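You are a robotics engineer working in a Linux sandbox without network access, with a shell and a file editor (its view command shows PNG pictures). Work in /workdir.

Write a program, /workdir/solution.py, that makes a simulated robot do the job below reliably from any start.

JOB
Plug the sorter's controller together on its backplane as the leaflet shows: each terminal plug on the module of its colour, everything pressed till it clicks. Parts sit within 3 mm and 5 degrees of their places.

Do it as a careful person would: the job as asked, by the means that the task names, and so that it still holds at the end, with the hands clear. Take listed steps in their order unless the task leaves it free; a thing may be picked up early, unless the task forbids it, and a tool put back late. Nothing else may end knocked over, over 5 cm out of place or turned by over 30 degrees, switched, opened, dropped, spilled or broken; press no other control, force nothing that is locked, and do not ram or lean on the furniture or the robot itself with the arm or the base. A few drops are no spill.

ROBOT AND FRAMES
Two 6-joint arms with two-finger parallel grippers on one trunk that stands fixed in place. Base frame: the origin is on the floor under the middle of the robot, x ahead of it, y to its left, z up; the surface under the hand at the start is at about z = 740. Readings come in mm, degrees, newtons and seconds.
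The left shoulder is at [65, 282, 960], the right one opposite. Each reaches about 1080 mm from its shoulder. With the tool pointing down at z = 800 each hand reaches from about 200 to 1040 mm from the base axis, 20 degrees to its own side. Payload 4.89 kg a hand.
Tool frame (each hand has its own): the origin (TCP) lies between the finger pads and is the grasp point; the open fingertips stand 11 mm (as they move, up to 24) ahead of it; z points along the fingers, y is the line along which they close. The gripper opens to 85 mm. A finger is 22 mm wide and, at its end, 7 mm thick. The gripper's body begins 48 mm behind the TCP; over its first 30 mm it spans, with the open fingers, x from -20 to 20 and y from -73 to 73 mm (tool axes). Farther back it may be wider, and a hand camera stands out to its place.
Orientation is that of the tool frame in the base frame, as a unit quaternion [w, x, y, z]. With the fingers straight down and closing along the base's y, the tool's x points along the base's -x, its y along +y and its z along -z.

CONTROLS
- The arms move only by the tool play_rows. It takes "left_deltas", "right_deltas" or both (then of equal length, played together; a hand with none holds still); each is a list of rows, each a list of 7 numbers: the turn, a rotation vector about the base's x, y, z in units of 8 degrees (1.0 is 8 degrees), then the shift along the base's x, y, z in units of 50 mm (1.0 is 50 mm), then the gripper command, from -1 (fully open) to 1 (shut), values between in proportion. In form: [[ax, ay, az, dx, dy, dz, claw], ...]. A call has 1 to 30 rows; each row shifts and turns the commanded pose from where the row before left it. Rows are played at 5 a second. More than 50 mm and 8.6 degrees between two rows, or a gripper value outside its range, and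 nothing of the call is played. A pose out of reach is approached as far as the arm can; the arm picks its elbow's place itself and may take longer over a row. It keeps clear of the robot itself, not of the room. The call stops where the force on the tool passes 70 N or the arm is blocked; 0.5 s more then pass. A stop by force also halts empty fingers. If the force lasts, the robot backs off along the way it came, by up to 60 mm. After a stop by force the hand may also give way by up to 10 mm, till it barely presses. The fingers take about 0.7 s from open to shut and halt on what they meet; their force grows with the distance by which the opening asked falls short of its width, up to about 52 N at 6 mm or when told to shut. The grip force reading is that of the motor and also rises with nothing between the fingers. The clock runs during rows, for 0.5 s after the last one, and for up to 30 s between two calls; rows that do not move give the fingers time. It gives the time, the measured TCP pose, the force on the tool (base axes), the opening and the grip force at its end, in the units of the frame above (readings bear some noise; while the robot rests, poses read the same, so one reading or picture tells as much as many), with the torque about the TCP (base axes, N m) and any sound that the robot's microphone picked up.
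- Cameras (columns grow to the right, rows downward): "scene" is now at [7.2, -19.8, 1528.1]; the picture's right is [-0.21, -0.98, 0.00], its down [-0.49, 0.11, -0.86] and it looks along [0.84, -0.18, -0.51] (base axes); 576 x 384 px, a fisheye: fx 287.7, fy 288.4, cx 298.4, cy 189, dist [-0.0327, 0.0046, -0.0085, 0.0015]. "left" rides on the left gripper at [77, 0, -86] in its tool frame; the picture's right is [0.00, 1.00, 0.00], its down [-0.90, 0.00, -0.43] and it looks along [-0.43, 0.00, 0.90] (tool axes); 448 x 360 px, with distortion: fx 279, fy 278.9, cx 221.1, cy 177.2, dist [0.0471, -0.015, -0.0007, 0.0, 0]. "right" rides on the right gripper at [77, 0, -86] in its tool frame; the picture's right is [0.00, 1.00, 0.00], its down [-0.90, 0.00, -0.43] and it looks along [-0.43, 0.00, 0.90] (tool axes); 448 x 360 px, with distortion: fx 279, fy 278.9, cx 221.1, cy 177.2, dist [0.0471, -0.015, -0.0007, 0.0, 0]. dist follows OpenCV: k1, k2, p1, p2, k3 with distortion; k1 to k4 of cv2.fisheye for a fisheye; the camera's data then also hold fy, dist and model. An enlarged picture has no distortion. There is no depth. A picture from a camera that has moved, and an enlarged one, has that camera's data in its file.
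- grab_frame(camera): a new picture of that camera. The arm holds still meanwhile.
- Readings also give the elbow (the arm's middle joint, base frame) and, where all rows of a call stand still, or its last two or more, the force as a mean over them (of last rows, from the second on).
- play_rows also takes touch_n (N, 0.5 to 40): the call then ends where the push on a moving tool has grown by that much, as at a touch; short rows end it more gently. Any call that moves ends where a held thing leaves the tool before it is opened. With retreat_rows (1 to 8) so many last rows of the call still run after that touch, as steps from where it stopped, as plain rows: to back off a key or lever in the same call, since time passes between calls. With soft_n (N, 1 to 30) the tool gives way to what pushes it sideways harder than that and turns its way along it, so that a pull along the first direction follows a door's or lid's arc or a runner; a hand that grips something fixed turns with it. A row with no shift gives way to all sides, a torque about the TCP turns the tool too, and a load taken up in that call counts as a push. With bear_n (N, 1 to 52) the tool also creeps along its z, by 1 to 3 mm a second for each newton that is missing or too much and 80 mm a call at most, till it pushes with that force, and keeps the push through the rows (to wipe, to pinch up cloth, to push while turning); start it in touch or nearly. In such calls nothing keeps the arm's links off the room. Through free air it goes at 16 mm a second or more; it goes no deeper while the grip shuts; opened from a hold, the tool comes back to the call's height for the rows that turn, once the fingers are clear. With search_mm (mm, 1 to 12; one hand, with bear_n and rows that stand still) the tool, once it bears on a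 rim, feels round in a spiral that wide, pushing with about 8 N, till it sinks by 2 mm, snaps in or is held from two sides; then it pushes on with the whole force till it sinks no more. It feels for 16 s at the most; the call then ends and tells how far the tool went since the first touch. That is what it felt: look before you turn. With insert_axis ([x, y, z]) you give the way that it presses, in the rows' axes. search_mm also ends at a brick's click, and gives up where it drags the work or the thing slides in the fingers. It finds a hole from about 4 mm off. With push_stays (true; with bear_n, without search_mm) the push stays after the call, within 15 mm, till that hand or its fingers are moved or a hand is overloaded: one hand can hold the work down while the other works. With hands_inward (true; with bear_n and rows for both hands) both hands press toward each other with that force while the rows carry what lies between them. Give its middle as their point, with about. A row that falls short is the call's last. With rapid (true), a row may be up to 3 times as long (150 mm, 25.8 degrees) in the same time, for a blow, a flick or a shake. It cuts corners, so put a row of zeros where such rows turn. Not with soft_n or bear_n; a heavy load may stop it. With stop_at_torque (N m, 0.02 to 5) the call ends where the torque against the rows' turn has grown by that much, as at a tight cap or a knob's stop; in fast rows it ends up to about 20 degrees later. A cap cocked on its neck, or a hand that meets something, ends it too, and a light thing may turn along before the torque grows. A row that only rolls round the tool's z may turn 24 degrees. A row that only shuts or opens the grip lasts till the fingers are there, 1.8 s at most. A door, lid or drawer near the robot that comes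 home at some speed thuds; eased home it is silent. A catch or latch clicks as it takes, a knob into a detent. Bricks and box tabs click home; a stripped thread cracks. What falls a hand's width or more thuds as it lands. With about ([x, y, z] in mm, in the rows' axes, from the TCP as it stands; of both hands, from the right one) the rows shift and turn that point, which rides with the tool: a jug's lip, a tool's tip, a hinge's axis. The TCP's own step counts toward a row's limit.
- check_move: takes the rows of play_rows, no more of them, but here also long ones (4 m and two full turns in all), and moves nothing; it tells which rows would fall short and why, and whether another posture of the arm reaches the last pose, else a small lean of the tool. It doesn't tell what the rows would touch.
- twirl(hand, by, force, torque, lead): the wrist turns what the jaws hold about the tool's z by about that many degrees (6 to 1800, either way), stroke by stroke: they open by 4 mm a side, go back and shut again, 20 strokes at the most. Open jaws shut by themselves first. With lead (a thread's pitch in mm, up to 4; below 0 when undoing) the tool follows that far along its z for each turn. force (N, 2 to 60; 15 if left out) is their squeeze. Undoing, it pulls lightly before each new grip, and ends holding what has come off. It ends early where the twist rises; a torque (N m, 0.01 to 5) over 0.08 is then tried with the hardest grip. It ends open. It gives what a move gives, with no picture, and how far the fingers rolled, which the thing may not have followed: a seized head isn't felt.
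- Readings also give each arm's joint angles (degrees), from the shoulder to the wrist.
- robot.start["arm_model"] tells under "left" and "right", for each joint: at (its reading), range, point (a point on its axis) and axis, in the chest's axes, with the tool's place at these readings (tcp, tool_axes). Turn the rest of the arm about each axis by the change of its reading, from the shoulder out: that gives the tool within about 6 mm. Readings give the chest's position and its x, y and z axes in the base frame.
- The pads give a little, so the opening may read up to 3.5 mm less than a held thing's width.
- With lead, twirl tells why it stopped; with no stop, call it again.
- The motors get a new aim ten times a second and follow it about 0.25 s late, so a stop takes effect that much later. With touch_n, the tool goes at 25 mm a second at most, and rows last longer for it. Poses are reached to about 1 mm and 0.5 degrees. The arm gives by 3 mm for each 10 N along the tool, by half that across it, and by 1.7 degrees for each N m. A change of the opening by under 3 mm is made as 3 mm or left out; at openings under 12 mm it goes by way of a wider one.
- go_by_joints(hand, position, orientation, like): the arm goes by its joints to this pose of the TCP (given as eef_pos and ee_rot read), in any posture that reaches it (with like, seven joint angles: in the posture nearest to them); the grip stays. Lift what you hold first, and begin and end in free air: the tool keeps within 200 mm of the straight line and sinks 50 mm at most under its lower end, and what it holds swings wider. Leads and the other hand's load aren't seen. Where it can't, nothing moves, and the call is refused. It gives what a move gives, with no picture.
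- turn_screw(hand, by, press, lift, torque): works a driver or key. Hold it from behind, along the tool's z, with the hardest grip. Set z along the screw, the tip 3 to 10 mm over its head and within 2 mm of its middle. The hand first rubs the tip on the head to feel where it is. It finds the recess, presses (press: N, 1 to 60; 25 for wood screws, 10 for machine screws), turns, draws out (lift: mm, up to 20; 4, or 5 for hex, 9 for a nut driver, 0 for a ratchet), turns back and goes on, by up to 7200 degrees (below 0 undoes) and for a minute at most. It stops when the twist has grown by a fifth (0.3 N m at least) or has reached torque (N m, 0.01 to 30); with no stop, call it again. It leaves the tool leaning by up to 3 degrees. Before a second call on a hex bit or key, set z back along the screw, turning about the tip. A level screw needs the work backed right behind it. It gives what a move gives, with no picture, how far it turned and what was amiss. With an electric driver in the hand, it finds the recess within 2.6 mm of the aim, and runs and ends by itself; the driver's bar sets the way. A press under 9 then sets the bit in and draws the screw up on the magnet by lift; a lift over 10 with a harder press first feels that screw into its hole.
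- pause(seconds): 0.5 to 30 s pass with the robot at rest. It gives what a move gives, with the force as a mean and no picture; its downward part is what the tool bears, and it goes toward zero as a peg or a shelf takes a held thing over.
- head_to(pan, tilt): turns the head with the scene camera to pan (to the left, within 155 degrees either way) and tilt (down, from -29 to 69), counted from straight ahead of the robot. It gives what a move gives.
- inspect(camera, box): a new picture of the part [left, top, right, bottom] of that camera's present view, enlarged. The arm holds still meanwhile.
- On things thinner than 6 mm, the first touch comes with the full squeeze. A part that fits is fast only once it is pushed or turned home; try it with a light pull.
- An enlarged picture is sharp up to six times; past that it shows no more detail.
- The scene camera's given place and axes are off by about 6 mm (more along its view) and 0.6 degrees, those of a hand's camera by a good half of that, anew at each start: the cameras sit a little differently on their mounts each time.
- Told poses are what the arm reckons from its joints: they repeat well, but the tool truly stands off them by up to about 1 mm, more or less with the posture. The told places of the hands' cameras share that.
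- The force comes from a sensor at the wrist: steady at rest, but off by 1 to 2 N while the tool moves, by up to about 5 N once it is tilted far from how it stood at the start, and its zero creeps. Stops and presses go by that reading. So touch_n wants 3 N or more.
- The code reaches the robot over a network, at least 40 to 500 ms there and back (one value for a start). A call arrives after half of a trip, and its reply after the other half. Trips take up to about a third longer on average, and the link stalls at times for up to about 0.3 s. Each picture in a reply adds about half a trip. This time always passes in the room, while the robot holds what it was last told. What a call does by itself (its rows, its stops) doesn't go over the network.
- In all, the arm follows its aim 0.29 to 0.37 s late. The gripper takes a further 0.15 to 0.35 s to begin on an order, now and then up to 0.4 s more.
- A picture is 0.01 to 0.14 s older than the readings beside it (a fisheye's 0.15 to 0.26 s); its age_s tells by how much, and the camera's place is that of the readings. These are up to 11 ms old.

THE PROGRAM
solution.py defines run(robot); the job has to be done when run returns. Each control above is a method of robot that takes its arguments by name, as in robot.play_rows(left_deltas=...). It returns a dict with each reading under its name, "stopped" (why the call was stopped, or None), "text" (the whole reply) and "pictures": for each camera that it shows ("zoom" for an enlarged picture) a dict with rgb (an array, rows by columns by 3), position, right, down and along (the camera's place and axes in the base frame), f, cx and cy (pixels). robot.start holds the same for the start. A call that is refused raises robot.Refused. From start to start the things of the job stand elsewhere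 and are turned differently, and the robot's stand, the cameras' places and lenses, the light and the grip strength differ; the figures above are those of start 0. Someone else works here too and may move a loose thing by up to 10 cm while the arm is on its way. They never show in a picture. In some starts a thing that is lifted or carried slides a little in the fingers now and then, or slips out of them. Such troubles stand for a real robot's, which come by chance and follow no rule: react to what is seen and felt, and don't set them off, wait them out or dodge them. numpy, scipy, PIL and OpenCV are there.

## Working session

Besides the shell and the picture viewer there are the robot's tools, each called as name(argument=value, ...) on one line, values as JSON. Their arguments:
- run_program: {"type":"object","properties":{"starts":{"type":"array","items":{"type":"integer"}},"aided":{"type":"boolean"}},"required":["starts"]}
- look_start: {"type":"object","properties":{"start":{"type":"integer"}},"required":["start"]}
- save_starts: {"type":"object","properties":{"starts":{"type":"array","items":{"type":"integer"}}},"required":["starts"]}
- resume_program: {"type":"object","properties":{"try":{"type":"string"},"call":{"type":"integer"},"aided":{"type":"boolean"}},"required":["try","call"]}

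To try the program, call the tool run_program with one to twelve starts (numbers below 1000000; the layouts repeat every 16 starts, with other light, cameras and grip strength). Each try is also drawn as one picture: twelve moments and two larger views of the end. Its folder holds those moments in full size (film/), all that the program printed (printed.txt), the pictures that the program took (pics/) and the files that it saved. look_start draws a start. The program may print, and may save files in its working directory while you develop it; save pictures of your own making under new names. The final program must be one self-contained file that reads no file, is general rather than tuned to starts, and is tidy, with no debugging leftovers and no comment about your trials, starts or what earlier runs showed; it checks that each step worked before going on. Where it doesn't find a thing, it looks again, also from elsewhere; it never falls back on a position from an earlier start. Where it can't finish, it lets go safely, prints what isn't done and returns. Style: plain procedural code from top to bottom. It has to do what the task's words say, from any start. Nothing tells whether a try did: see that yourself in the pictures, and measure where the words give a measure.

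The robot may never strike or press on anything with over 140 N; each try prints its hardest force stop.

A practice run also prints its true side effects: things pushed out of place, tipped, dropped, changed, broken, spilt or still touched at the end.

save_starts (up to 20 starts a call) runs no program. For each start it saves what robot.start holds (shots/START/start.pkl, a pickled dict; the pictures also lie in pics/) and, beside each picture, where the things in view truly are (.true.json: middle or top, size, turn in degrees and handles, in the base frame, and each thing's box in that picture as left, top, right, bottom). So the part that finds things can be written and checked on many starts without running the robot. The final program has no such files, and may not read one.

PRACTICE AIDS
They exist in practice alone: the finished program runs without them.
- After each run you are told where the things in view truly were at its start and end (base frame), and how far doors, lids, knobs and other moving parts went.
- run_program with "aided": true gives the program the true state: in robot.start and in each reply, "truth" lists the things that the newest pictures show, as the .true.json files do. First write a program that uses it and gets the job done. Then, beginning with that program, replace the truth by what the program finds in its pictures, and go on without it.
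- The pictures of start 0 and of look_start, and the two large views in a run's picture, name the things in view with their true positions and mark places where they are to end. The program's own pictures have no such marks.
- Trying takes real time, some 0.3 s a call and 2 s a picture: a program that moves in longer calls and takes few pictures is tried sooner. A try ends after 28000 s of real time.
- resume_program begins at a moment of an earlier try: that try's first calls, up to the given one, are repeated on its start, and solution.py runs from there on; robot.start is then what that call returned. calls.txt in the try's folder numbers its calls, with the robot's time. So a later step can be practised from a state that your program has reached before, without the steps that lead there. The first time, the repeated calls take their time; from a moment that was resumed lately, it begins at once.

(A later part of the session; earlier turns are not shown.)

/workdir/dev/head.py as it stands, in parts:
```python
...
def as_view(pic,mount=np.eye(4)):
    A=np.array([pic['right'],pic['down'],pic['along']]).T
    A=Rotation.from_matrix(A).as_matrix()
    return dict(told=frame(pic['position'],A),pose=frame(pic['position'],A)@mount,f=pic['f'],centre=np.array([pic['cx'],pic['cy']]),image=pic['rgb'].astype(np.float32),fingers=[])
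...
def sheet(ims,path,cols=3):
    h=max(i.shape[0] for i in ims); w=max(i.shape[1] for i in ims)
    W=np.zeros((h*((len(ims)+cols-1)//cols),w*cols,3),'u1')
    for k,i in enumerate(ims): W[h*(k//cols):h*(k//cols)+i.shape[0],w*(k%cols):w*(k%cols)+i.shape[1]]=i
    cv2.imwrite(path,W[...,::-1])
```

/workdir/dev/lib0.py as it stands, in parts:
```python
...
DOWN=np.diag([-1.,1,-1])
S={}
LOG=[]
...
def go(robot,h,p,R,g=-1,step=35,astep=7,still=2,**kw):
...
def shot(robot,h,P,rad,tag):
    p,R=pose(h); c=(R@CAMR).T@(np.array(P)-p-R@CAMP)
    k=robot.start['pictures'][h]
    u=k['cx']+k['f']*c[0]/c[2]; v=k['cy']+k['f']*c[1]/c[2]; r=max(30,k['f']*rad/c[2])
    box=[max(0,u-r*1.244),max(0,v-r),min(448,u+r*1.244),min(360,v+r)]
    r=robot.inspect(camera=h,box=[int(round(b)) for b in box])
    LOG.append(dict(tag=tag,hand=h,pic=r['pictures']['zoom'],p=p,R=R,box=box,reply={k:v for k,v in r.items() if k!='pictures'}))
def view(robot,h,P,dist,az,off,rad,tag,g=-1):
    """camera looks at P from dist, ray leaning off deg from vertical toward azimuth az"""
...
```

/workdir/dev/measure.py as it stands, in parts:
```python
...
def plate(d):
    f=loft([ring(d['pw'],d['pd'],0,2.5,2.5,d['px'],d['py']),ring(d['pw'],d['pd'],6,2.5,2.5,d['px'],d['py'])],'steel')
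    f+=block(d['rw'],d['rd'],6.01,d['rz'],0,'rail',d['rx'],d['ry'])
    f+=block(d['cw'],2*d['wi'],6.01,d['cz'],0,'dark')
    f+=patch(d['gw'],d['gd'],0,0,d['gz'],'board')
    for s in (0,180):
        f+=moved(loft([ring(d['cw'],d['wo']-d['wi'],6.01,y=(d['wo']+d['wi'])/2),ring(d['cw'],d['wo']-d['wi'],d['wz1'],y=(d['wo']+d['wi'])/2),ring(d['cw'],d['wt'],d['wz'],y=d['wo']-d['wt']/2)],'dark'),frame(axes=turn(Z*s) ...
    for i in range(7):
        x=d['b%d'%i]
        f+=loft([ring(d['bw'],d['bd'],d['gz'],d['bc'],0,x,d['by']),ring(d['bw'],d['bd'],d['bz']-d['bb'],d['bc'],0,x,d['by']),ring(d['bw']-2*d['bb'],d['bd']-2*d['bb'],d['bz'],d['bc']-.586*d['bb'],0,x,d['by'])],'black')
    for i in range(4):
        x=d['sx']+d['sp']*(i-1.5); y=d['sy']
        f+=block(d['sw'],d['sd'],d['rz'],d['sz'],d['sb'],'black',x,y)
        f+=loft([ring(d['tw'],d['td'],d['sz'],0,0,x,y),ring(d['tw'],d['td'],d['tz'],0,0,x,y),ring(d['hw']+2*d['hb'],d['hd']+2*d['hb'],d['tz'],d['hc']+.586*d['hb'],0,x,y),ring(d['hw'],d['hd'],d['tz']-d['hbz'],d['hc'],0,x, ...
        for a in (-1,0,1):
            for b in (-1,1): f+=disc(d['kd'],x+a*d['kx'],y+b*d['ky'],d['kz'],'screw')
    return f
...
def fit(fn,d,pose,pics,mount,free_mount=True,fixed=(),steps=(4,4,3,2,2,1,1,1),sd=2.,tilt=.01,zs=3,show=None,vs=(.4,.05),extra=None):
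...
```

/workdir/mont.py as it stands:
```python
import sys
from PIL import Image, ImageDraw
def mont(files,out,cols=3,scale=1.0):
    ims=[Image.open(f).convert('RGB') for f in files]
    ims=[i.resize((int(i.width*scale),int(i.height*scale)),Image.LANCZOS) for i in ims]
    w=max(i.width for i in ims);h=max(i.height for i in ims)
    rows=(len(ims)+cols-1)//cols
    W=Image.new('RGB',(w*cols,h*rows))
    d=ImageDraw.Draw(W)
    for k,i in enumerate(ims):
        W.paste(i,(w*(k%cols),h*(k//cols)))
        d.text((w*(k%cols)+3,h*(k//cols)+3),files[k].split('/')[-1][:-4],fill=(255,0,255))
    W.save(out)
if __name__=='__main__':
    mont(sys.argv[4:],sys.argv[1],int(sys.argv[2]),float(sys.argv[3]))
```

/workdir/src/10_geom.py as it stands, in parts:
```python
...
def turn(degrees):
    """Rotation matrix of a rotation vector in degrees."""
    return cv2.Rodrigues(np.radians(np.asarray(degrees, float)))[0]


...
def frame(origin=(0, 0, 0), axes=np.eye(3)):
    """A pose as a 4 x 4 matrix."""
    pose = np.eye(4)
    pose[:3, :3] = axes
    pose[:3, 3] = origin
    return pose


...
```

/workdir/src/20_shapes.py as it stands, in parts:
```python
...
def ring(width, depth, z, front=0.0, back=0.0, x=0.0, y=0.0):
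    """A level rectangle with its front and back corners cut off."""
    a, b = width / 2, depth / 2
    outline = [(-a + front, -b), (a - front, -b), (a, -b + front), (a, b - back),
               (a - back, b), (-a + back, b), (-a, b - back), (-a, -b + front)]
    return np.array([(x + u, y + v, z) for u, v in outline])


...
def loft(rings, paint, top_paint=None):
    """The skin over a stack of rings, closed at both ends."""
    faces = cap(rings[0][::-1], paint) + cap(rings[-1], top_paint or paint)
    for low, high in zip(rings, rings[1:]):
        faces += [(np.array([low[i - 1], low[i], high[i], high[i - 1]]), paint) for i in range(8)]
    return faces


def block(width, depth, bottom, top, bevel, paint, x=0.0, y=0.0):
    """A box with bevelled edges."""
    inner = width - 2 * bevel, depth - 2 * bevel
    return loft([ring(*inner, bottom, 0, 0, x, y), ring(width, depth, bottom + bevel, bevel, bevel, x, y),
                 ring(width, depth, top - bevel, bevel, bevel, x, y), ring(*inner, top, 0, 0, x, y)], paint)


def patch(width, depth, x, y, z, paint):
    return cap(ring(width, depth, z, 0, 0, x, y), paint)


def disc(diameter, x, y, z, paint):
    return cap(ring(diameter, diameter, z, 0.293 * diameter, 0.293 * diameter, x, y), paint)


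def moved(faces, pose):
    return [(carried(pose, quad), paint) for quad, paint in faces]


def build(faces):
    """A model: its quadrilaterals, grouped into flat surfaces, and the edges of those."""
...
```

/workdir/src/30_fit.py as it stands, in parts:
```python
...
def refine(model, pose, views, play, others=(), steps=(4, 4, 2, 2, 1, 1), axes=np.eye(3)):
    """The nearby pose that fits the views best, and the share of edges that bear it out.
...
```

View /workdir/pics/m1.png

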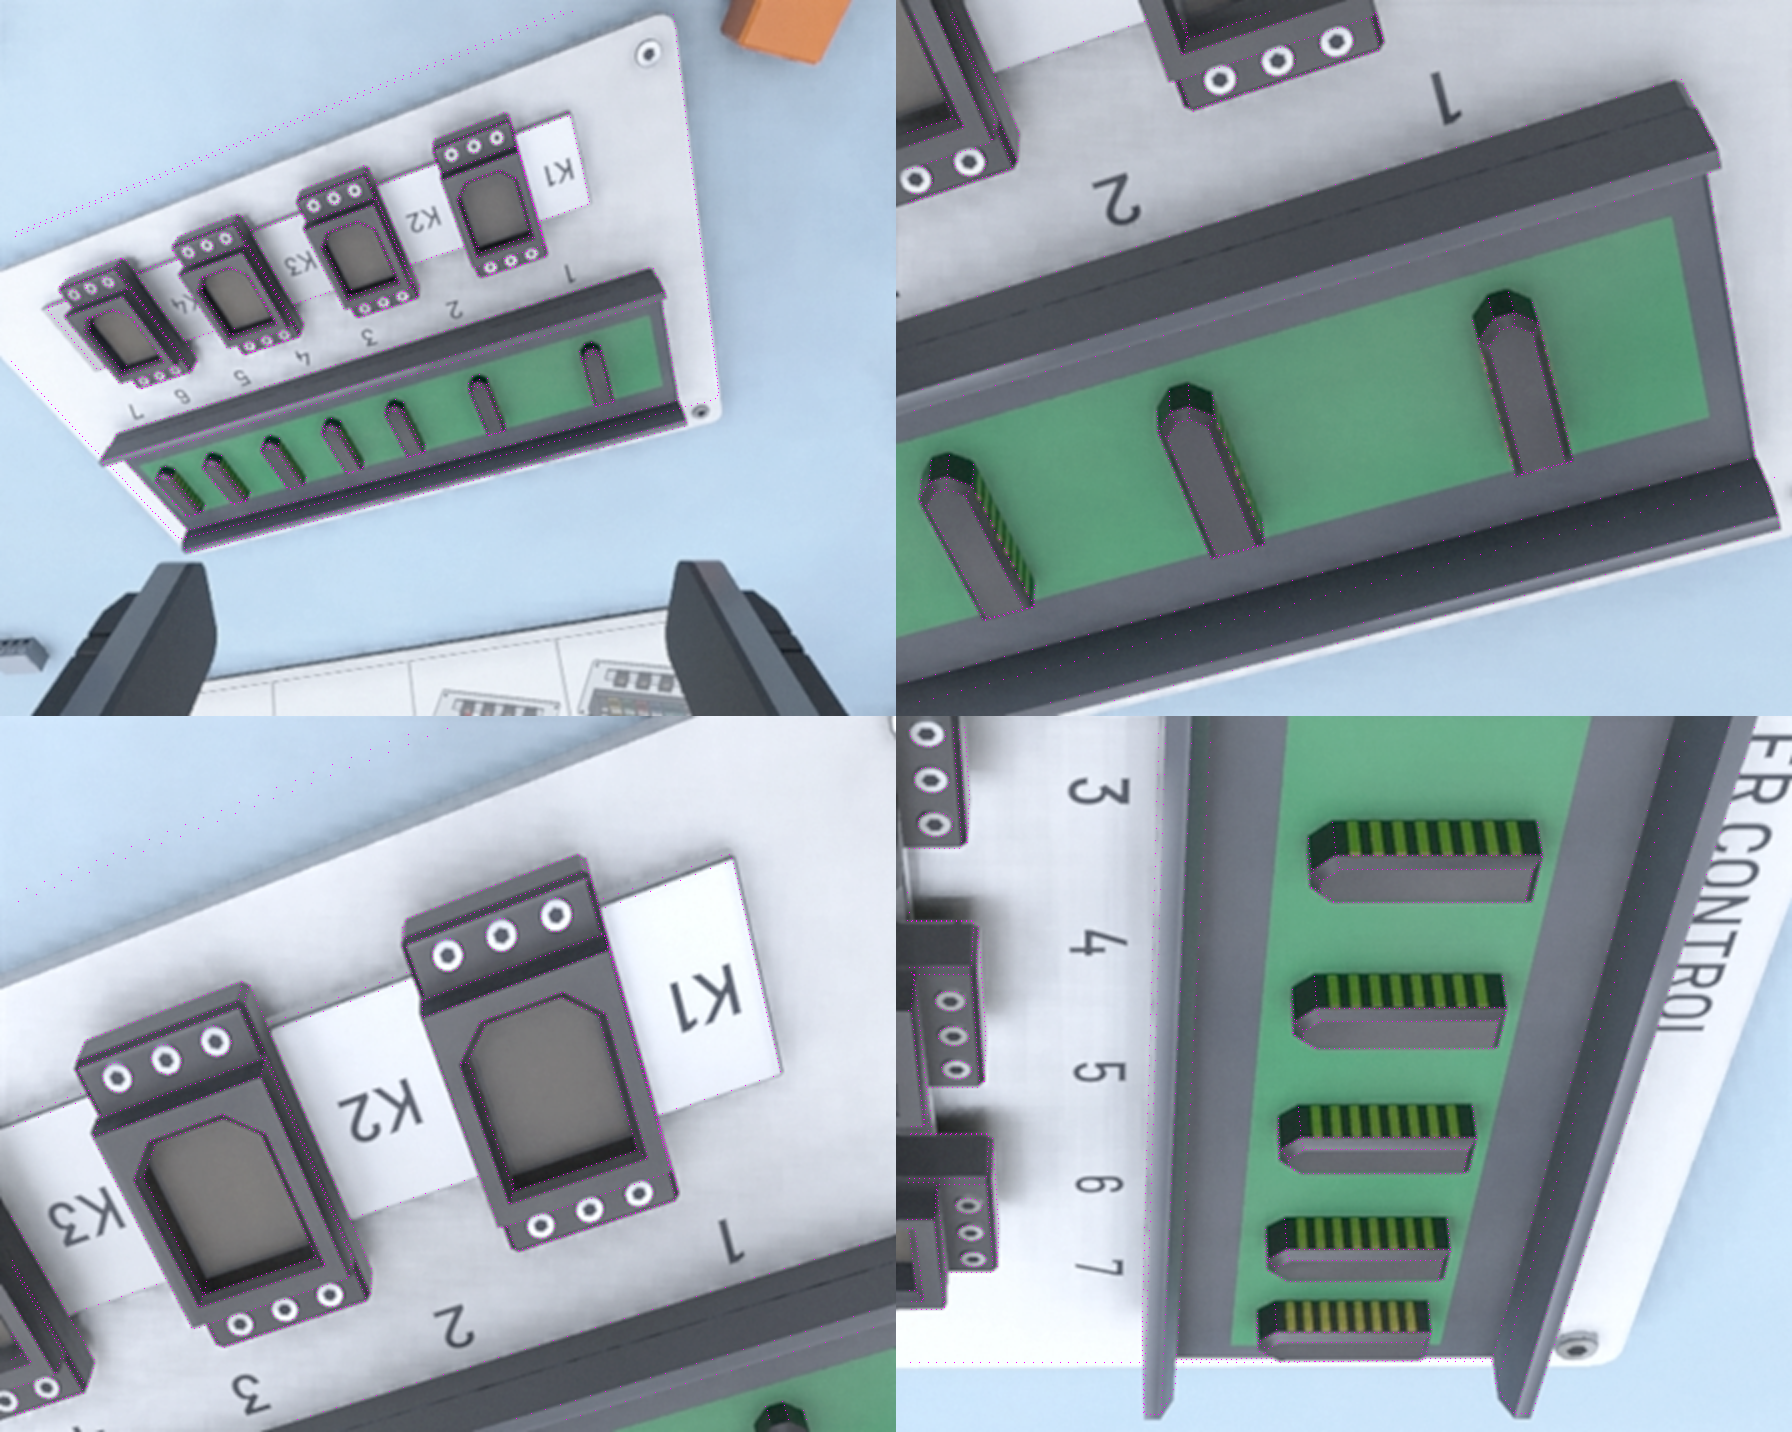

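```bash
cd /workdir; sed -i "s/ring(d\['pw'\],d\['pd'\],6,2.5/ring(d['pw'],d['pd'],d['pz'],2.5/; s/6\.01/d['pz']+.01/g; s/d\['cz'\]/d['gz']-.2/" dev/measure.py
cat > dev/m1.py <<'EOF'
exec(open('/workdir/dev/measure.py').read())
L=pickle.load(open('/workdir/runs/006_start0/log.pkl','rb'))
pics=[e['pic'] for e in L if e['tag'] in('plate','platez')]
P=dict(pz=7,pw=294, pd=172, px=0.5, py=-38, rw=218.19, rd=32.41, rz=10.5, rx=-0.27, ry=-86, cw=255.14, wi=29.5, wo=35, wz1=22, wz=27.6, wt=3.05, gz=15.40, gw=243, gd=38, b0=-97, b1=-47.5, b2=-8, b3=23.6, b4=55.2, b5=86.8, b6=113.4, bw=9, bd=30, bc=3, by=0, bz=23.8, bb=1.30, sx=0.74, sp=52, sy=-86, sw=27.5, sd=52, sz=20.81, sb=0.63, tw=27, td=34, tz=27.68, hw=19.23, hd=25.17, hb=1.17, hbz=1.36, hc=4.11, hz=20.9, kd=4.30, kx=8, ky=22, kz=21.47)
d,pose,m,ims=fit(plate,P,frame([891.8,51,740],turn(Z*-90)),pics,[.8,-3.3,-1,-.24,.22,.08],show=[0,4,8,12,16,20],zs=5,steps=(3,3,2,2,2,1,1,1,1,1),fixed=('sp','by'))
sheet([cv2.resize(cv2.dilate(i,np.ones((1,1))),None,fx=.7,fy=.7,interpolation=cv2.INTER_NEAREST) for i in ims],'/workdir/pics/m1.png',3)
EOF
cat > dev/m2.py <<'EOF'
exec(open('/workdir/dev/measure.py').read())
L=pickle.load(open('/workdir/runs/006_start0/log.pkl','rb'))+pickle.load(open('/workdir/runs/005_start0/log.pkl','rb'))
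FRONT=frame(axes=turn(X*90)); BACK=frame(axes=turn(Z*180)@turn(X*90))
def module(d):
    w=d['w']
    f=block(w,d['d'],0,d['fz'],d['fb'],'dark')+block(w-d['in'],d['d']-d['in'],d['fz2'],d['h'],d['b'],'body')
    if 'hw' in d:
        x,y=d['hx'],d['hy']
        f+=loft([ring(d['hw'],d['hd'],d['h'],0,0,x,y),ring(d['hw'],d['hd'],d['hz'],0,0,x,y),ring(d['cw']+2*d['cb'],d['cd']+2*d['cb'],d['hz'],d['cc']+.586*d['cb'],0,x,y),ring(d['cw'],d['cd'],d['hz']-d['cb'],d['cc'],0,x,y),ring(d['cw'],d['cd'],d['h']+.05,d['cc'],0,x,y)],'black','shade')
    e=(d['d']-d['in'])/2+.2
    f+=patch(d['lw'],d['ld'],0,d['ly'],d['h']+.2,'label')
    f+=moved(patch(d['mw'],d['md'],0,d['mz'],e,'label'),FRONT)
    for i in range(5):
        for T in (FRONT,BACK): f+=moved(patch(d['vw'],d['vd'],0,d['vz']+i*d['vp'],e,'black'),T)
    f+=cap(ring(d['sw'],d['sd'],-.05,d['sc'])[::-1],'black')
    return f
def plug(d):
    f=block(d['w'],d['d'],d['nz'],d['h'],d['b'],'body')
    f+=loft([ring(d['nw']-2*d['nb'],d['nd']-2*d['nb'],0,d['nc']-.586*d['nb']),ring(d['nw'],d['nd'],d['nbz'],d['nc']),ring(d['nw'],d['nd'],d['nz'],d['nc'])],'body' if 'kd' in d else 'black')
    if 'kd' in d:
        for i in range(4): f+=disc(d['kd'],d['kx'],(i-1.5)*d['kp'],d['h']+.15,'screw')+patch(d['qw'],d['qd'],d['qx'],(i-1.5)*d['kp'],d['h']+.1,'black')
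    else: f+=block(d['qw'],d['qd'],d['h'],d['h']+.5,0,'blue',0,d['qy'])
    return f
MOD=dict(w=30,d=58,fz=9,fb=.7,fz2=9,b=1,h=58,lw=22,ld=9,ly=-21,mw=22,md=11,mz=46,vw=22,vd=1.4,vz=15,vp=4,sw=11,sd=32,sc=3.5); MOD['in']=.8
HD=dict(hw=18,hd=37,hx=0,hy=6,hz=65,cw=12,cd=31,cb=1,cc=3)
ML=[.8,-3.3,-1,-.24,.22,.08]
jobs={'red':(module,{**MOD,**HD},[618,-374,755],-88),'teal':(module,{**MOD,'w':46,'lw':24,'mw':24,'vw':38},[620,-160,763],81),
'yplug':(plug,dict(w=15,d=32,h=24,nz=7,b=.8,nw=11,nd=30,nb=1,nbz=1,nc=3,kd=4.5,kx=3,kp=7,qw=4,qd=4,qx=-3),[684,-27,747.5],28),
'orange':(plug,dict(w=22,d=28,h=42,nz=8,b=1.2,nw=19,nd=25,nb=1,nbz=1,nc=4,qw=6,qd=4.5,qy=7),[652,333,751],-169),
'white':(plug,dict(w=22,d=28,h=42,nz=8,b=1.2,nw=19,nd=25,nb=1,nbz=1,nc=4,qw=6,qd=4.5,qy=7),[671,175,751],-20),
'grey':(module,{**MOD,**HD,'w':50,'lw':24,'mw':24,'vw':42},[962,335,765],24),'black':(module,{**MOD,'w':20,'lw':14,'mw':14,'vw':12},[833,438,750],-56)}
if __name__=='__main__':
  out=[]
  for tag,(fn,d,c,yaw) in jobs.items():
    es=[e for e in L if e['tag']==tag]
    if tag=='black': es=es[1:]
    if tag=='red': MR=np.zeros(6)
    m=np.array(ML if es[0]['hand']=='left' else MR)
    vs=[as_view(e['pic'],frame(m[:3],turn(m[3:]))) for e in es]
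    best=[]
    for sg in ((1,-1) if tag=='yplug' else (1,)):
      dd=dict(d)
      if sg<0: dd['kx']*=-1; dd['qx']*=-1
      model=build(fn(dd))
      for a in (0,90,180,270):
        for s in (90,-90):
            R=turn(Z*(yaw+a))@turn(Y*s); p=frame(c-R@model['middle'],R)
            sc=np.mean([refine(model,p,[v],[3,3,3,.1,.1,2],steps=(8,6,4,2,2))[1] for v in vs[:3]]); best.append((sc,a,s,p,dd))
    best.sort(key=lambda b:-b[0]); print('==',tag,[(round(b[0],2),b[1],b[2]) for b in best[:3]])
    d2,pose,m,ims=fit(fn,best[0][4],best[0][3],[e['pic'] for e in es],m,fixed=('d',),show=[0,1],steps=(8,6,4,4,3,3,2,2,2,1,1,1,1))
    if tag=='red': MR=m
    out+=ims
  sheet([cv2.resize(i,None,fx=.5,fy=.5,interpolation=cv2.INTER_NEAREST) if 0 else i[60:660,120:780] for i in out[:2]+out[4:8]],'/workdir/pics/m2.png',3)
EOF
export OMP_NUM_THREADS=1 OPENBLAS_NUM_THREADS=1; python3 dev/m1.py > /tmp/o1 & python3 dev/m2.py; wait; cat /tmp/o1
```

```text
== red [(np.float64(0.72), 180, -90), (np.float64(0.63), 0, 90), (np.float64(0.46), 180, 90)]
rms 0.37 good 0.8676679006503438
mount [-0.74 -0.59  2.95  0.1  -0.33  0.14] middle [ 618.42 -374.27  754.88] origin [ 617.1  -341.92  754.88] ch [ 0.24 -0.38 -0.12 -0.   -0.    0.34]
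off rms [0.09 0.04 0.22 0.01 0.01 0.  ]
w=30.25, d=58.00, fz=8.81, fb=0.05, fz2=8.62, b=1.20, h=57.86, lw=22.38, ld=9.25, ly=-21.90, mw=22.46, md=10.98, mz=45.78, vw=22.00, vd=1.40, vz=16.28, vp=4.02, sw=11.00, sd=32.21, sc=3.43, in=-0.04, hw=18.66, hd=36.02, hx=0.12, hy=7.01, hz=64.80, cw=12.88, cd=30.22, cb=1.23, cc=3.44
== teal [(np.float64(0.75), 180, -90), (np.float64(0.74), 0, 90), (np.float64(0.61), 90, -90)]
rms 0.35 good 0.8639012231504188
mount [-1.21 -1.04  2.86  0.04 -0.2   0.12] middle [ 620.64 -159.49  763.16] origin [ 616.11 -188.09  763.16] ch [ 0.66  0.62  0.16 -0.   -0.   -0.  ]
off rms [0.11 0.09 0.17 0.01 0.01 0.  ]
w=46.14, d=58.00, fz=8.78, fb=0.04, fz2=8.72, b=1.19, h=57.77, lw=24.19, ld=9.19, ly=-21.39, mw=24.38, md=11.24, mz=45.60, vw=38.00, vd=1.32, vz=16.36, vp=4.01, sw=10.98, sd=32.03, sc=3.46, in=0.06
== yplug [(np.float64(0.64), 180, 90), (np.float64(0.64), 180, 90), (np.float64(0.62), 0, -90)]
rms 0.26 good 0.8669497062369814
mount [-1.23 -1.47  3.14 -0.09 -0.23  0.11] middle [683.79 -27.17 747.44] origin [694.48 -21.54 747.44] ch [-0.18 -0.21 -0.06 -0.    0.   -0.22]
off rms [0.04 0.08 0.11 0.01 0.   0.  ]
w=15.30, d=32.00, h=24.03, nz=7.51, b=0.81, nw=13.11, nd=30.19, nb=1.14, nbz=1.03, nc=0.03, kd=4.77, kx=-3.17, kp=7.60, qw=4.43, qd=4.40, qx=3.43
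== orange [(np.float64(0.79), 0, -90), (np.float64(0.72), 180, 90), (np.float64(0.41), 0, 90)]
rms 0.24 good 0.916873140680425
mount [ 1.02 -2.02 -3.19 -0.01  0.17 -0.01] middle [652.55 333.1  750.03] origin [631.6  329.62 750.03] ch [ 0.46  0.67 -0.97 -0.    0.   -1.56]
off rms [0.07 0.05 0.06 0.   0.   0.  ]
w=22.98, d=28.00, h=41.97, nz=7.43, b=1.42, nw=20.11, nd=24.98, nb=1.07, nbz=0.98, nc=3.97, qw=7.36, qd=4.91, qy=6.59
== white [(np.float64(0.79), 0, -90), (np.float64(0.72), 180, 90), (np.float64(0.39), 180, -90)]
rms 0.2 good 0.9413402475653806
mount [ 1.12 -1.65 -1.32 -0.13  0.13  0.09] middle [670.64 175.09 749.09] origin [690.35 167.27 749.09] ch [-0.62 -0.47 -1.91  0.   -0.   -1.65]
off rms [0.09 0.1  0.08 0.01 0.   0.  ]
w=21.83, d=28.00, h=41.91, nz=7.42, b=1.43, nw=18.85, nd=24.91, nb=1.01, nbz=1.04, nc=3.96, qw=6.64, qd=4.86, qy=6.55
== grey [(np.float64(0.79), 180, -90), (np.float64(0.78), 0, 90), (np.float64(0.57), 180, 90)]
rms 0.34 good 0.8585362477940324
mount [ 1.26 -2.   -3.17  0.03  0.12 -0.19] middle [961.85 335.22 765.09] origin [932.45 321.98 765.09] ch [ 0.11  0.18  0.09  0.   -0.    0.24]
off rms [0.05 0.05 0.08 0.   0.01 0.  ]
w=49.77, d=58.00, fz=9.76, fb=0.32, fz2=9.04, b=1.22, h=57.75, lw=24.00, ld=8.99, ly=-20.99, mw=24.30, md=11.11, mz=45.65, vw=42.00, vd=1.26, vz=16.42, vp=3.98, sw=11.28, sd=32.04, sc=3.46, in=0.14, hw=18.21, hd=36.20, hx=0.58, hy=6.63, hz=64.56, cw=12.00, cd=31.00, cb=1.00, cc=3.00
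== black [(np.float64(0.75), 180, -90), (np.float64(0.75), 0, 90), (np.float64(0.74), 180, 90)]
rms 0.3 good 0.9082494014954086
mount [ 1.61 -2.38 -2.63 -0.08  0.02  0.16] middle [832.95 437.83 749.69] origin [815.05 460.5  749.69] ch [-1.7  -1.61 -0.31 -0.    0.    4.31]
off rms [0.08 0.09 0.13 0.   0.   0.  ]
w=20.11, d=58.00, fz=9.22, fb=0.54, fz2=8.88, b=1.20, h=57.64, lw=14.08, ld=8.89, ly=-21.37, mw=14.00, md=11.00, mz=46.00, vw=12.00, vd=1.39, vz=14.91, vp=3.94, sw=11.19, sd=32.08, sc=3.52, in=0.32
rms 0.29 good 0.8437663678542281
mount [ 0.86 -2.8  -3.83 -0.22  0.2   0.1 ] middle [855.21  51.26 755.94] origin [892.17  50.05 742.09] ch [ 0.37 -0.95  2.09  0.   -0.    0.01]
off rms [0.09 0.09 0.13 0.01 0.01 0.01]
pz=6.83, pw=294.98, pd=173.74, px=-1.28, py=-36.82, rw=218.68, rd=32.79, rz=10.77, rx=-1.57, ry=-86.91, cw=258.77, wi=29.44, wo=35.00, wz1=21.11, wz=27.66, wt=3.08, gz=15.97, gw=246.99, gd=38.08, b0=-97.29, b1=-47.72, b2=-8.12, b3=23.49, b4=55.05, b5=86.65, b6=113.23, bw=9.05, bd=29.99, bc=2.99, by=0.00, bz=23.79, bb=1.30, sx=0.52, sp=52.00, sy=-86.02, sw=27.64, sd=51.60, sz=20.77, sb=0.68, tw=27.13, td=34.27, tz=27.70, hw=19.37, hd=25.36, hb=1.25, hbz=1.24, hc=4.12, hz=20.95, kd=4.35, kx=8.00, ky=22.01, kz=21.45
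```

View /workdir/pics/m2.png

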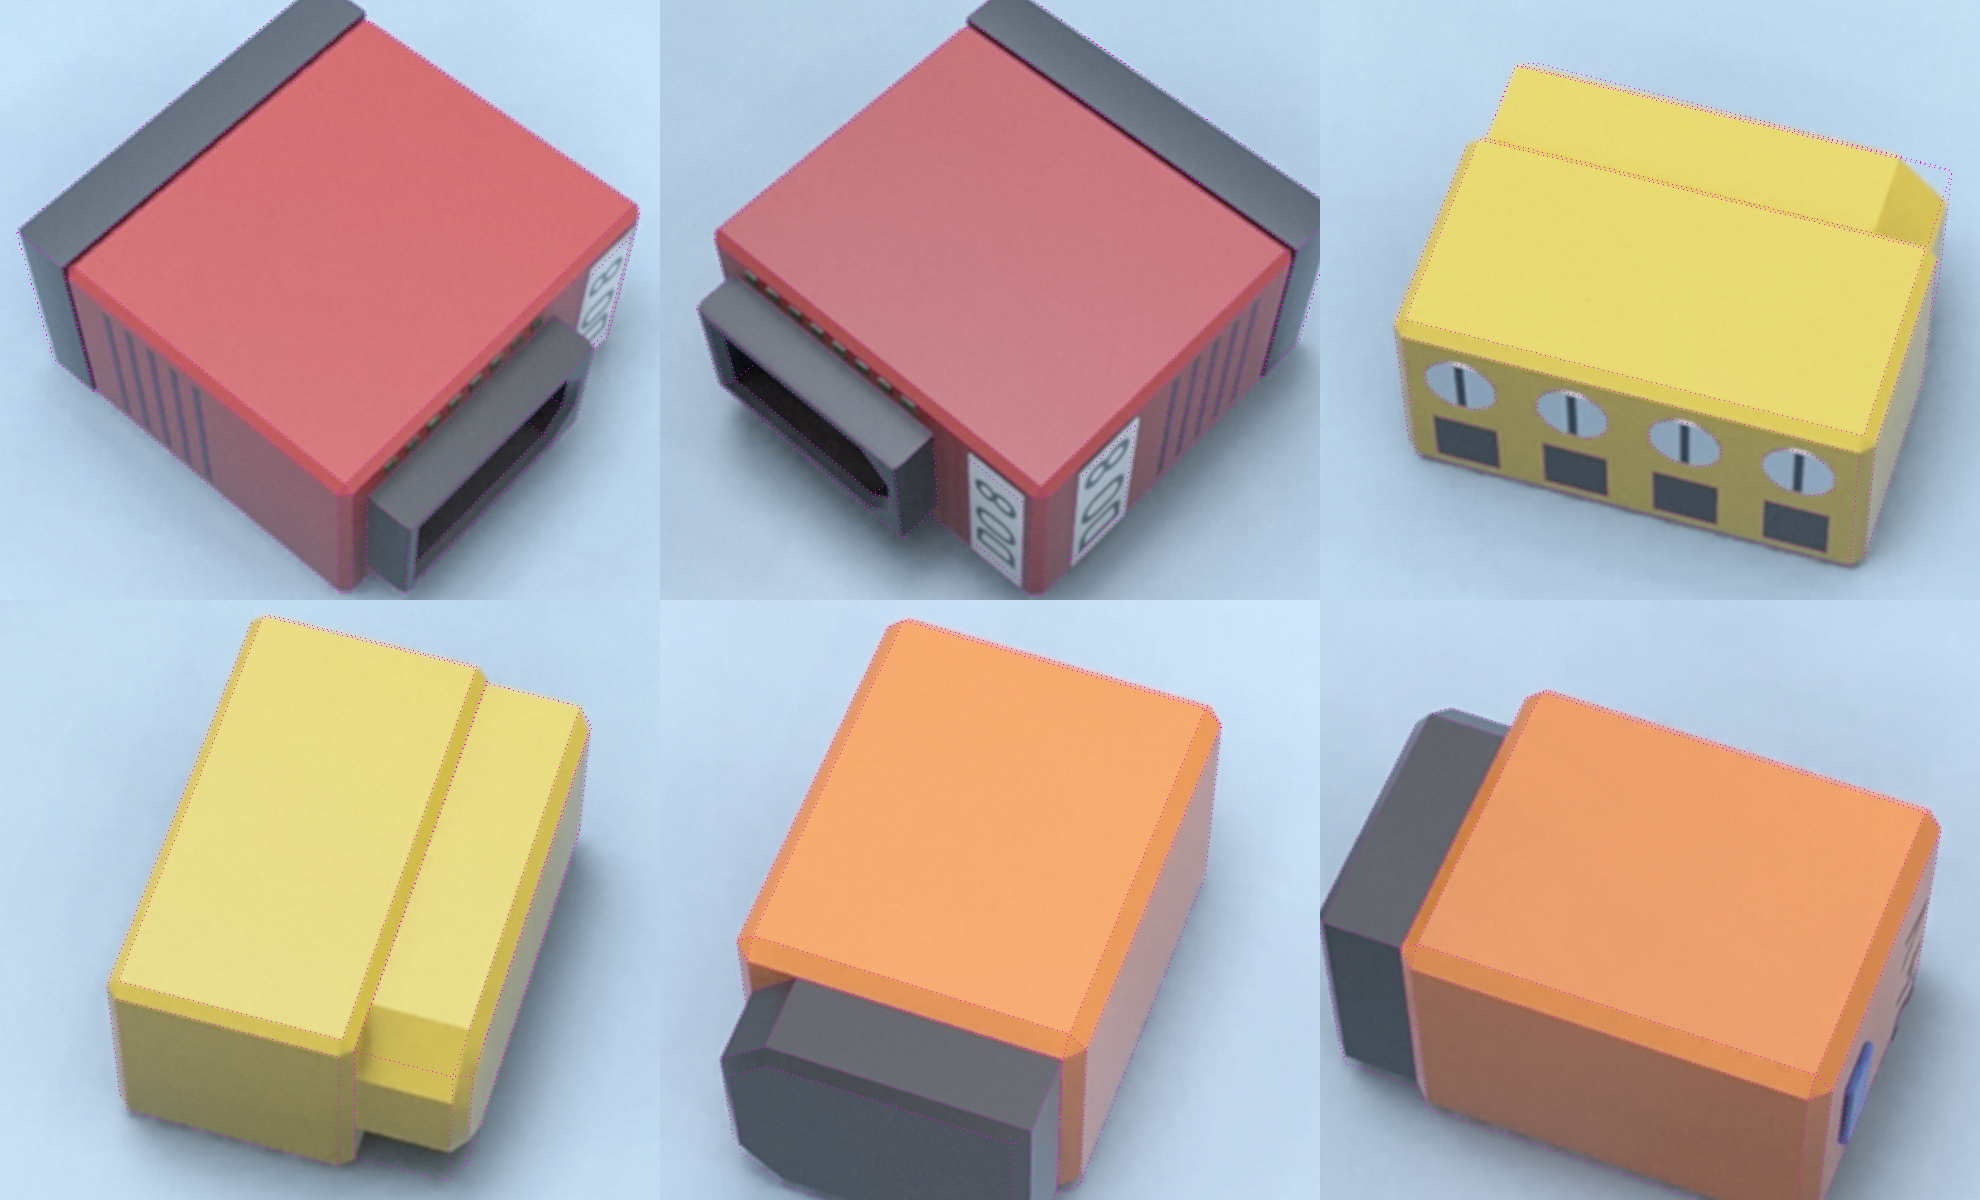

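```bash
cd /workdir; cat dev/lib0.py > solution.py; cat >> solution.py <<'EOF'
def run(robot):
    S['r']=robot.start
    go(robot,'right',[450,-560,1050],DOWN); go(robot,'left',[450,560,1050],DOWN)
    k=robot.start['pictures']['scene']; u,v=int(k['cx']),int(k['cy'])
    for pan,tilt in [(0,38),(20,38),(40,38),(36,53),(12,53),(-12,53),(-36,53),(-40,38),(-20,38)]:
        robot.head_to(pan=pan,tilt=tilt)
        LOG.append(dict(tag='tile',pic=robot.inspect(camera='scene',box=[u-55,v-55,u+55,v+55])['pictures']['zoom']))
    for az,off,dist in ((20,30,260),(90,40,230),(-90,-30,240),(-30,25,240)):
        view(robot,'right',[850,-60,755],dist,az,off,130,'plate')
        shot(robot,'right',[860,-120,755],70,'platez')
    pickle.dump(LOG,open('log.pkl','wb'))
EOF
```

```text
(no output)
```

run_program(starts=[4,5,7,8,10,14])

```text
start 4: the program ran to its end; ended at 32 s after 32 calls; force stops 0; side effects: none; picture: runs/007_start4/film.png
truly, at the start (base frame, mm): grey power module middle [980.0, 134.0, 765.0], turned 116.0 degrees; teal processor module middle [981.0, -308.0, 763.0], turned 68.0 degrees; blue input module middle [788.0, -572.0, 755.0], turned -176.0 degrees; red output module middle [711.0, 43.0, 755.0], turned 135.0 degrees; green analogue module middle [605.0, 196.0, 755.0], turned -47.0 degrees; yellow safety module middle [885.0, 270.0, 755.0], turned 91.0 degrees; black bus end module middle [818.0, 118.0, 750.0], turned -99.0 degrees; grey terminal plug middle [1044.0, -490.0, 747.0], turned 39.0 degrees; blue terminal plug middle [812.0, -420.0, 747.0], turned -122.0 degrees; red terminal plug middle [937.0, -438.0, 747.0], turned -4.0 degrees; green terminal plug middle [742.0, -282.0, 747.0], turned 131.0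 degrees; yellow terminal plug middle [850.0, -269.0, 747.0], turned 173.0 degrees; orange relay middle [695.0, 135.0, 751.0], turned -64.0 degrees; white timer relay middle [725.0, -217.0, 751.0], turned -12.0 degrees; orange relay middle [898.0, 118.0, 751.0], turned 162.0 degrees; orange relay middle [777.0, 240.0, 751.0], turned 119.0 degrees
truly, at the end (base frame, mm): grey power module middle [980.0, 134.0, 765.0], turned 116.0 degrees; teal processor module middle [981.0, -308.0, 763.0], turned 68.0 degrees; red output module middle [711.0, 43.0, 755.0], turned 135.0 degrees; green analogue module middle [605.0, 196.0, 755.0], turned -47.0 degrees; yellow safety module middle [885.0, 270.0, 755.0], turned 91.0 degrees; black bus end module middle [818.0, 118.0, 750.0], turned -99.0 degrees; green terminal plug middle [742.0, -282.0, 747.0], turned 131.0 degrees; orange relay middle [695.0, 135.0, 751.0], turned -64.0 degrees; white timer relay middle [725.0, -217.0, 751.0], turned -12.0 degrees; orange relay middle [898.0, 118.0, 751.0], turned 162.0 degrees; orange relay middle [777.0, 240.0, 751.0], turned 119.0 degrees; leaflet middle [1153.0, -32.0, 873.0], turned -91.0 degrees

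start 5: the program ran to its end; ended at 32 s after 32 calls; force stops 0; side effects: none; picture: runs/007_start5/film.png
truly, at the start (base frame, mm): grey power module middle [852.0, 427.0, 765.0], turned 89.0 degrees; teal processor module middle [931.0, -222.0, 763.0], turned -53.0 degrees; blue input module middle [874.0, -103.0, 755.0], turned -67.0 degrees; red output module middle [732.0, -323.0, 755.0], turned 37.0 degrees; green analogue module middle [755.0, 581.0, 755.0], turned 143.0 degrees; yellow safety module middle [633.0, 228.0, 755.0], turned -16.0 degrees; black bus end module middle [993.0, 241.0, 750.0], turned 170.0 degrees; grey terminal plug middle [1012.0, 158.0, 747.0], turned -108.0 degrees; blue terminal plug middle [1015.0, -315.0, 747.0], turned -71.0 degrees; red terminal plug middle [686.0, -208.0, 747.0], turned 24.0 degrees; green terminal plug middle [704.0, -115.0, 747.0], turned -171.0 degrees; yellow terminal plug middle [710.0, -17.0, 747.0], turned 175.0 degrees; orange relay middle [725.0, 60.0, 751.0], turned -129.0 degrees; white timer relay middle [674.0, 381.0, 751.0], turned 101.0 degrees; orange relay middle [846.0, 332.0, 751.0], turned 0.0 degrees; orange relay middle [729.0, 227.0, 751.0], turned 120.0 degrees
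truly, at the end (base frame, mm): grey power module middle [852.0, 427.0, 765.0], turned 89.0 degrees; teal processor module middle [931.0, -222.0, 763.0], turned -53.0 degrees; blue input module middle [874.0, -103.0, 755.0], turned -67.0 degrees; red output module middle [732.0, -323.0, 755.0], turned 37.0 degrees; green analogue module middle [755.0, 581.0, 755.0], turned 143.0 degrees; yellow safety module middle [633.0, 228.0, 755.0], turned -16.0 degrees; black bus end module middle [993.0, 241.0, 750.0], turned 170.0 degrees; grey terminal plug middle [1012.0, 158.0, 747.0], turned -108.0 degrees; red terminal plug middle [686.0, -208.0, 747.0], turned 24.0 degrees; green terminal plug middle [704.0, -115.0, 747.0], turned -171.0 degrees; yellow terminal plug middle [710.0, -17.0, 747.0], turned 175.0 degrees; orange relay middle [725.0, 60.0, 751.0], turned -129.0 degrees; white timer relay middle [674.0, 381.0, 751.0], turned 101.0 degrees; orange relay middle [846.0, 332.0, 751.0], turned 0.0 degrees; orange relay middle [729.0, 227.0, 751.0], turned 120.0 degrees; leaflet middle [1185.0, 21.0, 873.0], turned -85.0 degrees

start 7: the program ran to its end; ended at 48 s after 32 calls; force stops 0; side effects: none; picture: runs/007_start7/film.png
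truly, at the start (base frame, mm): grey power module middle [862.0, 257.0, 765.0], turned -123.0 degrees; teal processor module middle [982.0, -201.0, 763.0], turned 174.0 degrees; blue input module middle [851.0, -382.0, 755.0], turned 154.0 degrees; red output module middle [738.0, -261.0, 755.0], turned -175.0 degrees; green analogue module middle [890.0, 141.0, 755.0], turned -139.0 degrees; yellow safety module middle [718.0, 318.0, 755.0], turned -6.0 degrees; black bus end module middle [1089.0, 199.0, 750.0], turned -27.0 degrees; grey terminal plug middle [888.0, -253.0, 747.0], turned -14.0 degrees; blue terminal plug middle [822.0, -265.0, 747.0], turned -44.0 degrees; red terminal plug middle [711.0, -384.0, 747.0], turned 164.0 degrees; green terminal plug middle [704.0, -19.0, 747.0], turned -14.0 degrees; yellow terminal plug middle [950.0, -301.0, 747.0], turned -152.0 degrees; orange relay middle [771.0, 140.0, 751.0], turned -62.0 degrees; white timer relay middle [697.0, 129.0, 751.0], turned 120.0 degrees; orange relay middle [986.0, 307.0, 751.0], turned 43.0 degrees; orange relay middle [707.0, 64.0, 751.0], turned 141.0 degrees
truly, at the end (base frame, mm): grey power module middle [862.0, 257.0, 765.0], turned -123.0 degrees; teal processor module middle [982.0, -201.0, 763.0], turned 174.0 degrees; blue input module middle [851.0, -382.0, 755.0], turned 154.0 degrees; red output module middle [738.0, -261.0, 755.0], turned -175.0 degrees; green analogue module middle [890.0, 141.0, 755.0], turned -139.0 degrees; yellow safety module middle [718.0, 318.0, 755.0], turned -6.0 degrees; black bus end module middle [1089.0, 199.0, 750.0], turned -27.0 degrees; grey terminal plug middle [888.0, -253.0, 747.0], turned -14.0 degrees; blue terminal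 plug middle [822.0, -265.0, 747.0], turned -44.0 degrees; green terminal plug middle [704.0, -19.0, 747.0], turned -14.0 degrees; orange relay middle [771.0, 140.0, 751.0], turned -62.0 degrees; white timer relay middle [697.0, 129.0, 751.0], turned 120.0 degrees; orange relay middle [986.0, 307.0, 751.0], turned 43.0 degrees; orange relay middle [707.0, 64.0, 751.0], turned 141.0 degrees; leaflet middle [1175.0, -120.0, 873.0], turned -93.0 degrees

start 8: the program ran to its end; ended at 34 s after 32 calls; force stops 0; side effects: none; picture: runs/007_start8/film.png
truly, at the start (base frame, mm): grey power module middle [946.0, 484.0, 765.0], turned 67.0 degrees; teal processor module middle [1014.0, -91.0, 763.0], turned 169.0 degrees; blue input module middle [772.0, -116.0, 755.0], turned 53.0 degrees; red output module middle [726.0, -292.0, 755.0], turned -153.0 degrees; green analogue module middle [978.0, 346.0, 755.0], turned -157.0 degrees; yellow safety module middle [860.0, 339.0, 755.0], turned 164.0 degrees; black bus end module middle [665.0, 118.0, 750.0], turned 176.0 degrees; grey terminal plug middle [860.0, -88.0, 747.0], turned 148.0 degrees; blue terminal plug middle [823.0, -238.0, 747.0], turned 179.0 degrees; red terminal plug middle [1030.0, -225.0, 747.0], turned 7.0 degrees; green terminal plug middle [831.0, -407.0, 747.0], turned 99.0 degrees; yellow terminal plug middle [733.0, 119.0, 747.0], turned -9.0 degrees; orange relay middle [817.0, 540.0, 751.0], turned -11.0 degrees; white timer relay middle [636.0, 201.0, 751.0], turned -88.0 degrees; orange relay middle [715.0, 240.0, 751.0], turned -83.0 degrees; orange relay middle [873.0, 630.0, 751.0], turned 145.0 degrees
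truly, at the end (base frame, mm): grey power module middle [946.0, 484.0, 765.0], turned 67.0 degrees; teal processor module middle [1014.0, -91.0, 763.0], turned 169.0 degrees; blue input module middle [772.0, -116.0, 755.0], turned 53.0 degrees; red output module middle [726.0, -292.0, 755.0], turned -153.0 degrees; green analogue module middle [978.0, 346.0, 755.0], turned -157.0 degrees; yellow safety module middle [860.0, 339.0, 755.0], turned 164.0 degrees; black bus end module middle [665.0, 118.0, 750.0], turned 176.0 degrees; grey terminal plug middle [860.0, -88.0, 747.0], turned 148.0 degrees; blue terminal plug middle [823.0, -238.0, 747.0], turned 179.0 degrees; yellow terminal plug middle [733.0, 119.0, 747.0], turned -9.0 degrees; orange relay middle [817.0, 540.0, 751.0], turned -11.0 degrees; white timer relay middle [636.0, 201.0, 751.0], turned -88.0 degrees; orange relay middle [715.0, 240.0, 751.0], turned -83.0 degrees; orange relay middle [873.0, 630.0, 751.0], turned 145.0 degrees; leaflet middle [1161.0, 193.0, 873.0], turned -90.0 degrees

start 10: the program ran to its end; ended at 37 s after 32 calls; force stops 0; side effects: none; picture: runs/007_start10/film.png
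truly, at the start (base frame, mm): grey power module middle [737.0, 386.0, 765.0], turned 8.0 degrees; teal processor module middle [830.0, -338.0, 763.0], turned -149.0 degrees; blue input module middle [640.0, -244.0, 755.0], turned 86.0 degrees; red output module middle [969.0, -368.0, 755.0], turned -111.0 degrees; green analogue module middle [850.0, 265.0, 755.0], turned 9.0 degrees; yellow safety module middle [951.0, 363.0, 755.0], turned -108.0 degrees; black bus end module middle [646.0, 173.0, 750.0], turned 116.0 degrees; grey terminal plug middle [815.0, -552.0, 747.0], turned 163.0 degrees; blue terminal plug middle [742.0, 43.0, 747.0], turned -166.0 degrees; red terminal plug middle [765.0, -421.0, 747.0], turned 140.0 degrees; green terminal plug middle [992.0, -258.0, 747.0], turned -170.0 degrees; yellow terminal plug middle [1074.0, -439.0, 747.0], turned -64.0 degrees; orange relay middle [749.0, 164.0, 751.0], turned 132.0 degrees; white timer relay middle [671.0, -120.0, 751.0], turned -106.0 degrees; orange relay middle [975.0, 92.0, 751.0], turned -65.0 degrees; orange relay middle [770.0, 236.0, 751.0], turned 179.0 degrees
truly, at the end (base frame, mm): grey power module middle [737.0, 386.0, 765.0], turned 8.0 degrees; teal processor module middle [830.0, -338.0, 763.0], turned -149.0 degrees; blue input module middle [640.0, -244.0, 755.0], turned 86.0 degrees; red output module middle [969.0, -368.0, 755.0], turned -111.0 degrees; green analogue module middle [850.0, 265.0, 755.0], turned 9.0 degrees; yellow safety module middle [951.0, 363.0, 755.0], turned -108.0 degrees; black bus end module middle [646.0, 173.0, 750.0], turned 116.0 degrees; blue terminal plug middle [742.0, 43.0, 747.0], turned -166.0 degrees; orange relay middle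 [749.0, 164.0, 751.0], turned 132.0 degrees; white timer relay middle [671.0, -120.0, 751.0], turned -106.0 degrees; orange relay middle [975.0, 92.0, 751.0], turned -65.0 degrees; orange relay middle [770.0, 236.0, 751.0], turned 179.0 degrees; leaflet middle [1168.0, -182.0, 873.0], turned -82.0 degrees

start 14: the program ran to its end; ended at 35 s after 32 calls; force stops 0; side effects: none; picture: runs/007_start14/film.png
truly, at the start (base frame, mm): grey power module middle [942.0, 273.0, 765.0], turned -60.0 degrees; teal processor module middle [662.0, 7.0, 763.0], turned 159.0 degrees; blue input module middle [803.0, -195.0, 755.0], turned 46.0 degrees; red output module middle [1075.0, -170.0, 755.0], turned 77.0 degrees; green analogue module middle [645.0, 281.0, 755.0], turned -12.0 degrees; yellow safety module middle [912.0, 505.0, 755.0], turned -27.0 degrees; black bus end module middle [732.0, 284.0, 769.0], turned 141.0 degrees; grey terminal plug middle [722.0, -167.0, 747.0], turned 128.0 degrees; blue terminal plug middle [993.0, -17.0, 747.0], turned -148.0 degrees; red terminal plug middle [860.0, -373.0, 747.0], turned 102.0 degrees; green terminal plug middle [937.0, -233.0, 747.0], turned 179.0 degrees; yellow terminal plug middle [987.0, -78.0, 747.0], turned -133.0 degrees; orange relay middle [873.0, 405.0, 751.0], turned 27.0 degrees; white timer relay middle [738.0, 185.0, 751.0], turned -137.0 degrees; orange relay middle [815.0, 526.0, 751.0], turned 118.0 degrees; orange relay middle [823.0, 257.0, 751.0], turned 82.0 degrees
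truly, at the end (base frame, mm): grey power module middle [942.0, 273.0, 765.0], turned -60.0 degrees; teal processor module middle [662.0, 7.0, 763.0], turned 159.0 degrees; blue input module middle [803.0, -195.0, 755.0], turned 46.0 degrees; green analogue module middle [645.0, 281.0, 755.0], turned -12.0 degrees; yellow safety module middle [912.0, 505.0, 755.0], turned -27.0 degrees; black bus end module middle [732.0, 284.0, 769.0], turned 141.0 degrees; grey terminal plug middle [722.0, -167.0, 747.0], turned 128.0 degrees; blue terminal plug middle [993.0, -17.0, 747.0], turned -148.0 degrees; yellow terminal plug middle [987.0, -78.0, 747.0], turned -133.0 degrees; orange relay middle [873.0, 405.0, 751.0], turned 27.0 degrees; white timer relay middle [738.0, 185.0, 751.0], turned -137.0 degrees; orange relay middle [815.0, 526.0, 751.0], turned 118.0 degrees; orange relay middle [823.0, 257.0, 751.0], turned 82.0 degrees; leaflet middle [1150.0, 101.0, 873.0], turned -85.0 degrees
```

```bash
cd /workdir; F=($(ls runs/007_start7/pics/*zoom.png)); python3 mont.py pics/m1.png 5 0.66 ${F[2]} ${F[1]} ${F[0]} ${F[8]} ${F[7]} ${F[@]:3:4} $(for s in 4 5 8 10 14; do ls runs/007_start$s/pics/*zoom.png | head -1; done) $(ls runs/007_start4/pics/*zoom.png | head -9 | tail -1)
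```

```text
(no output)
```

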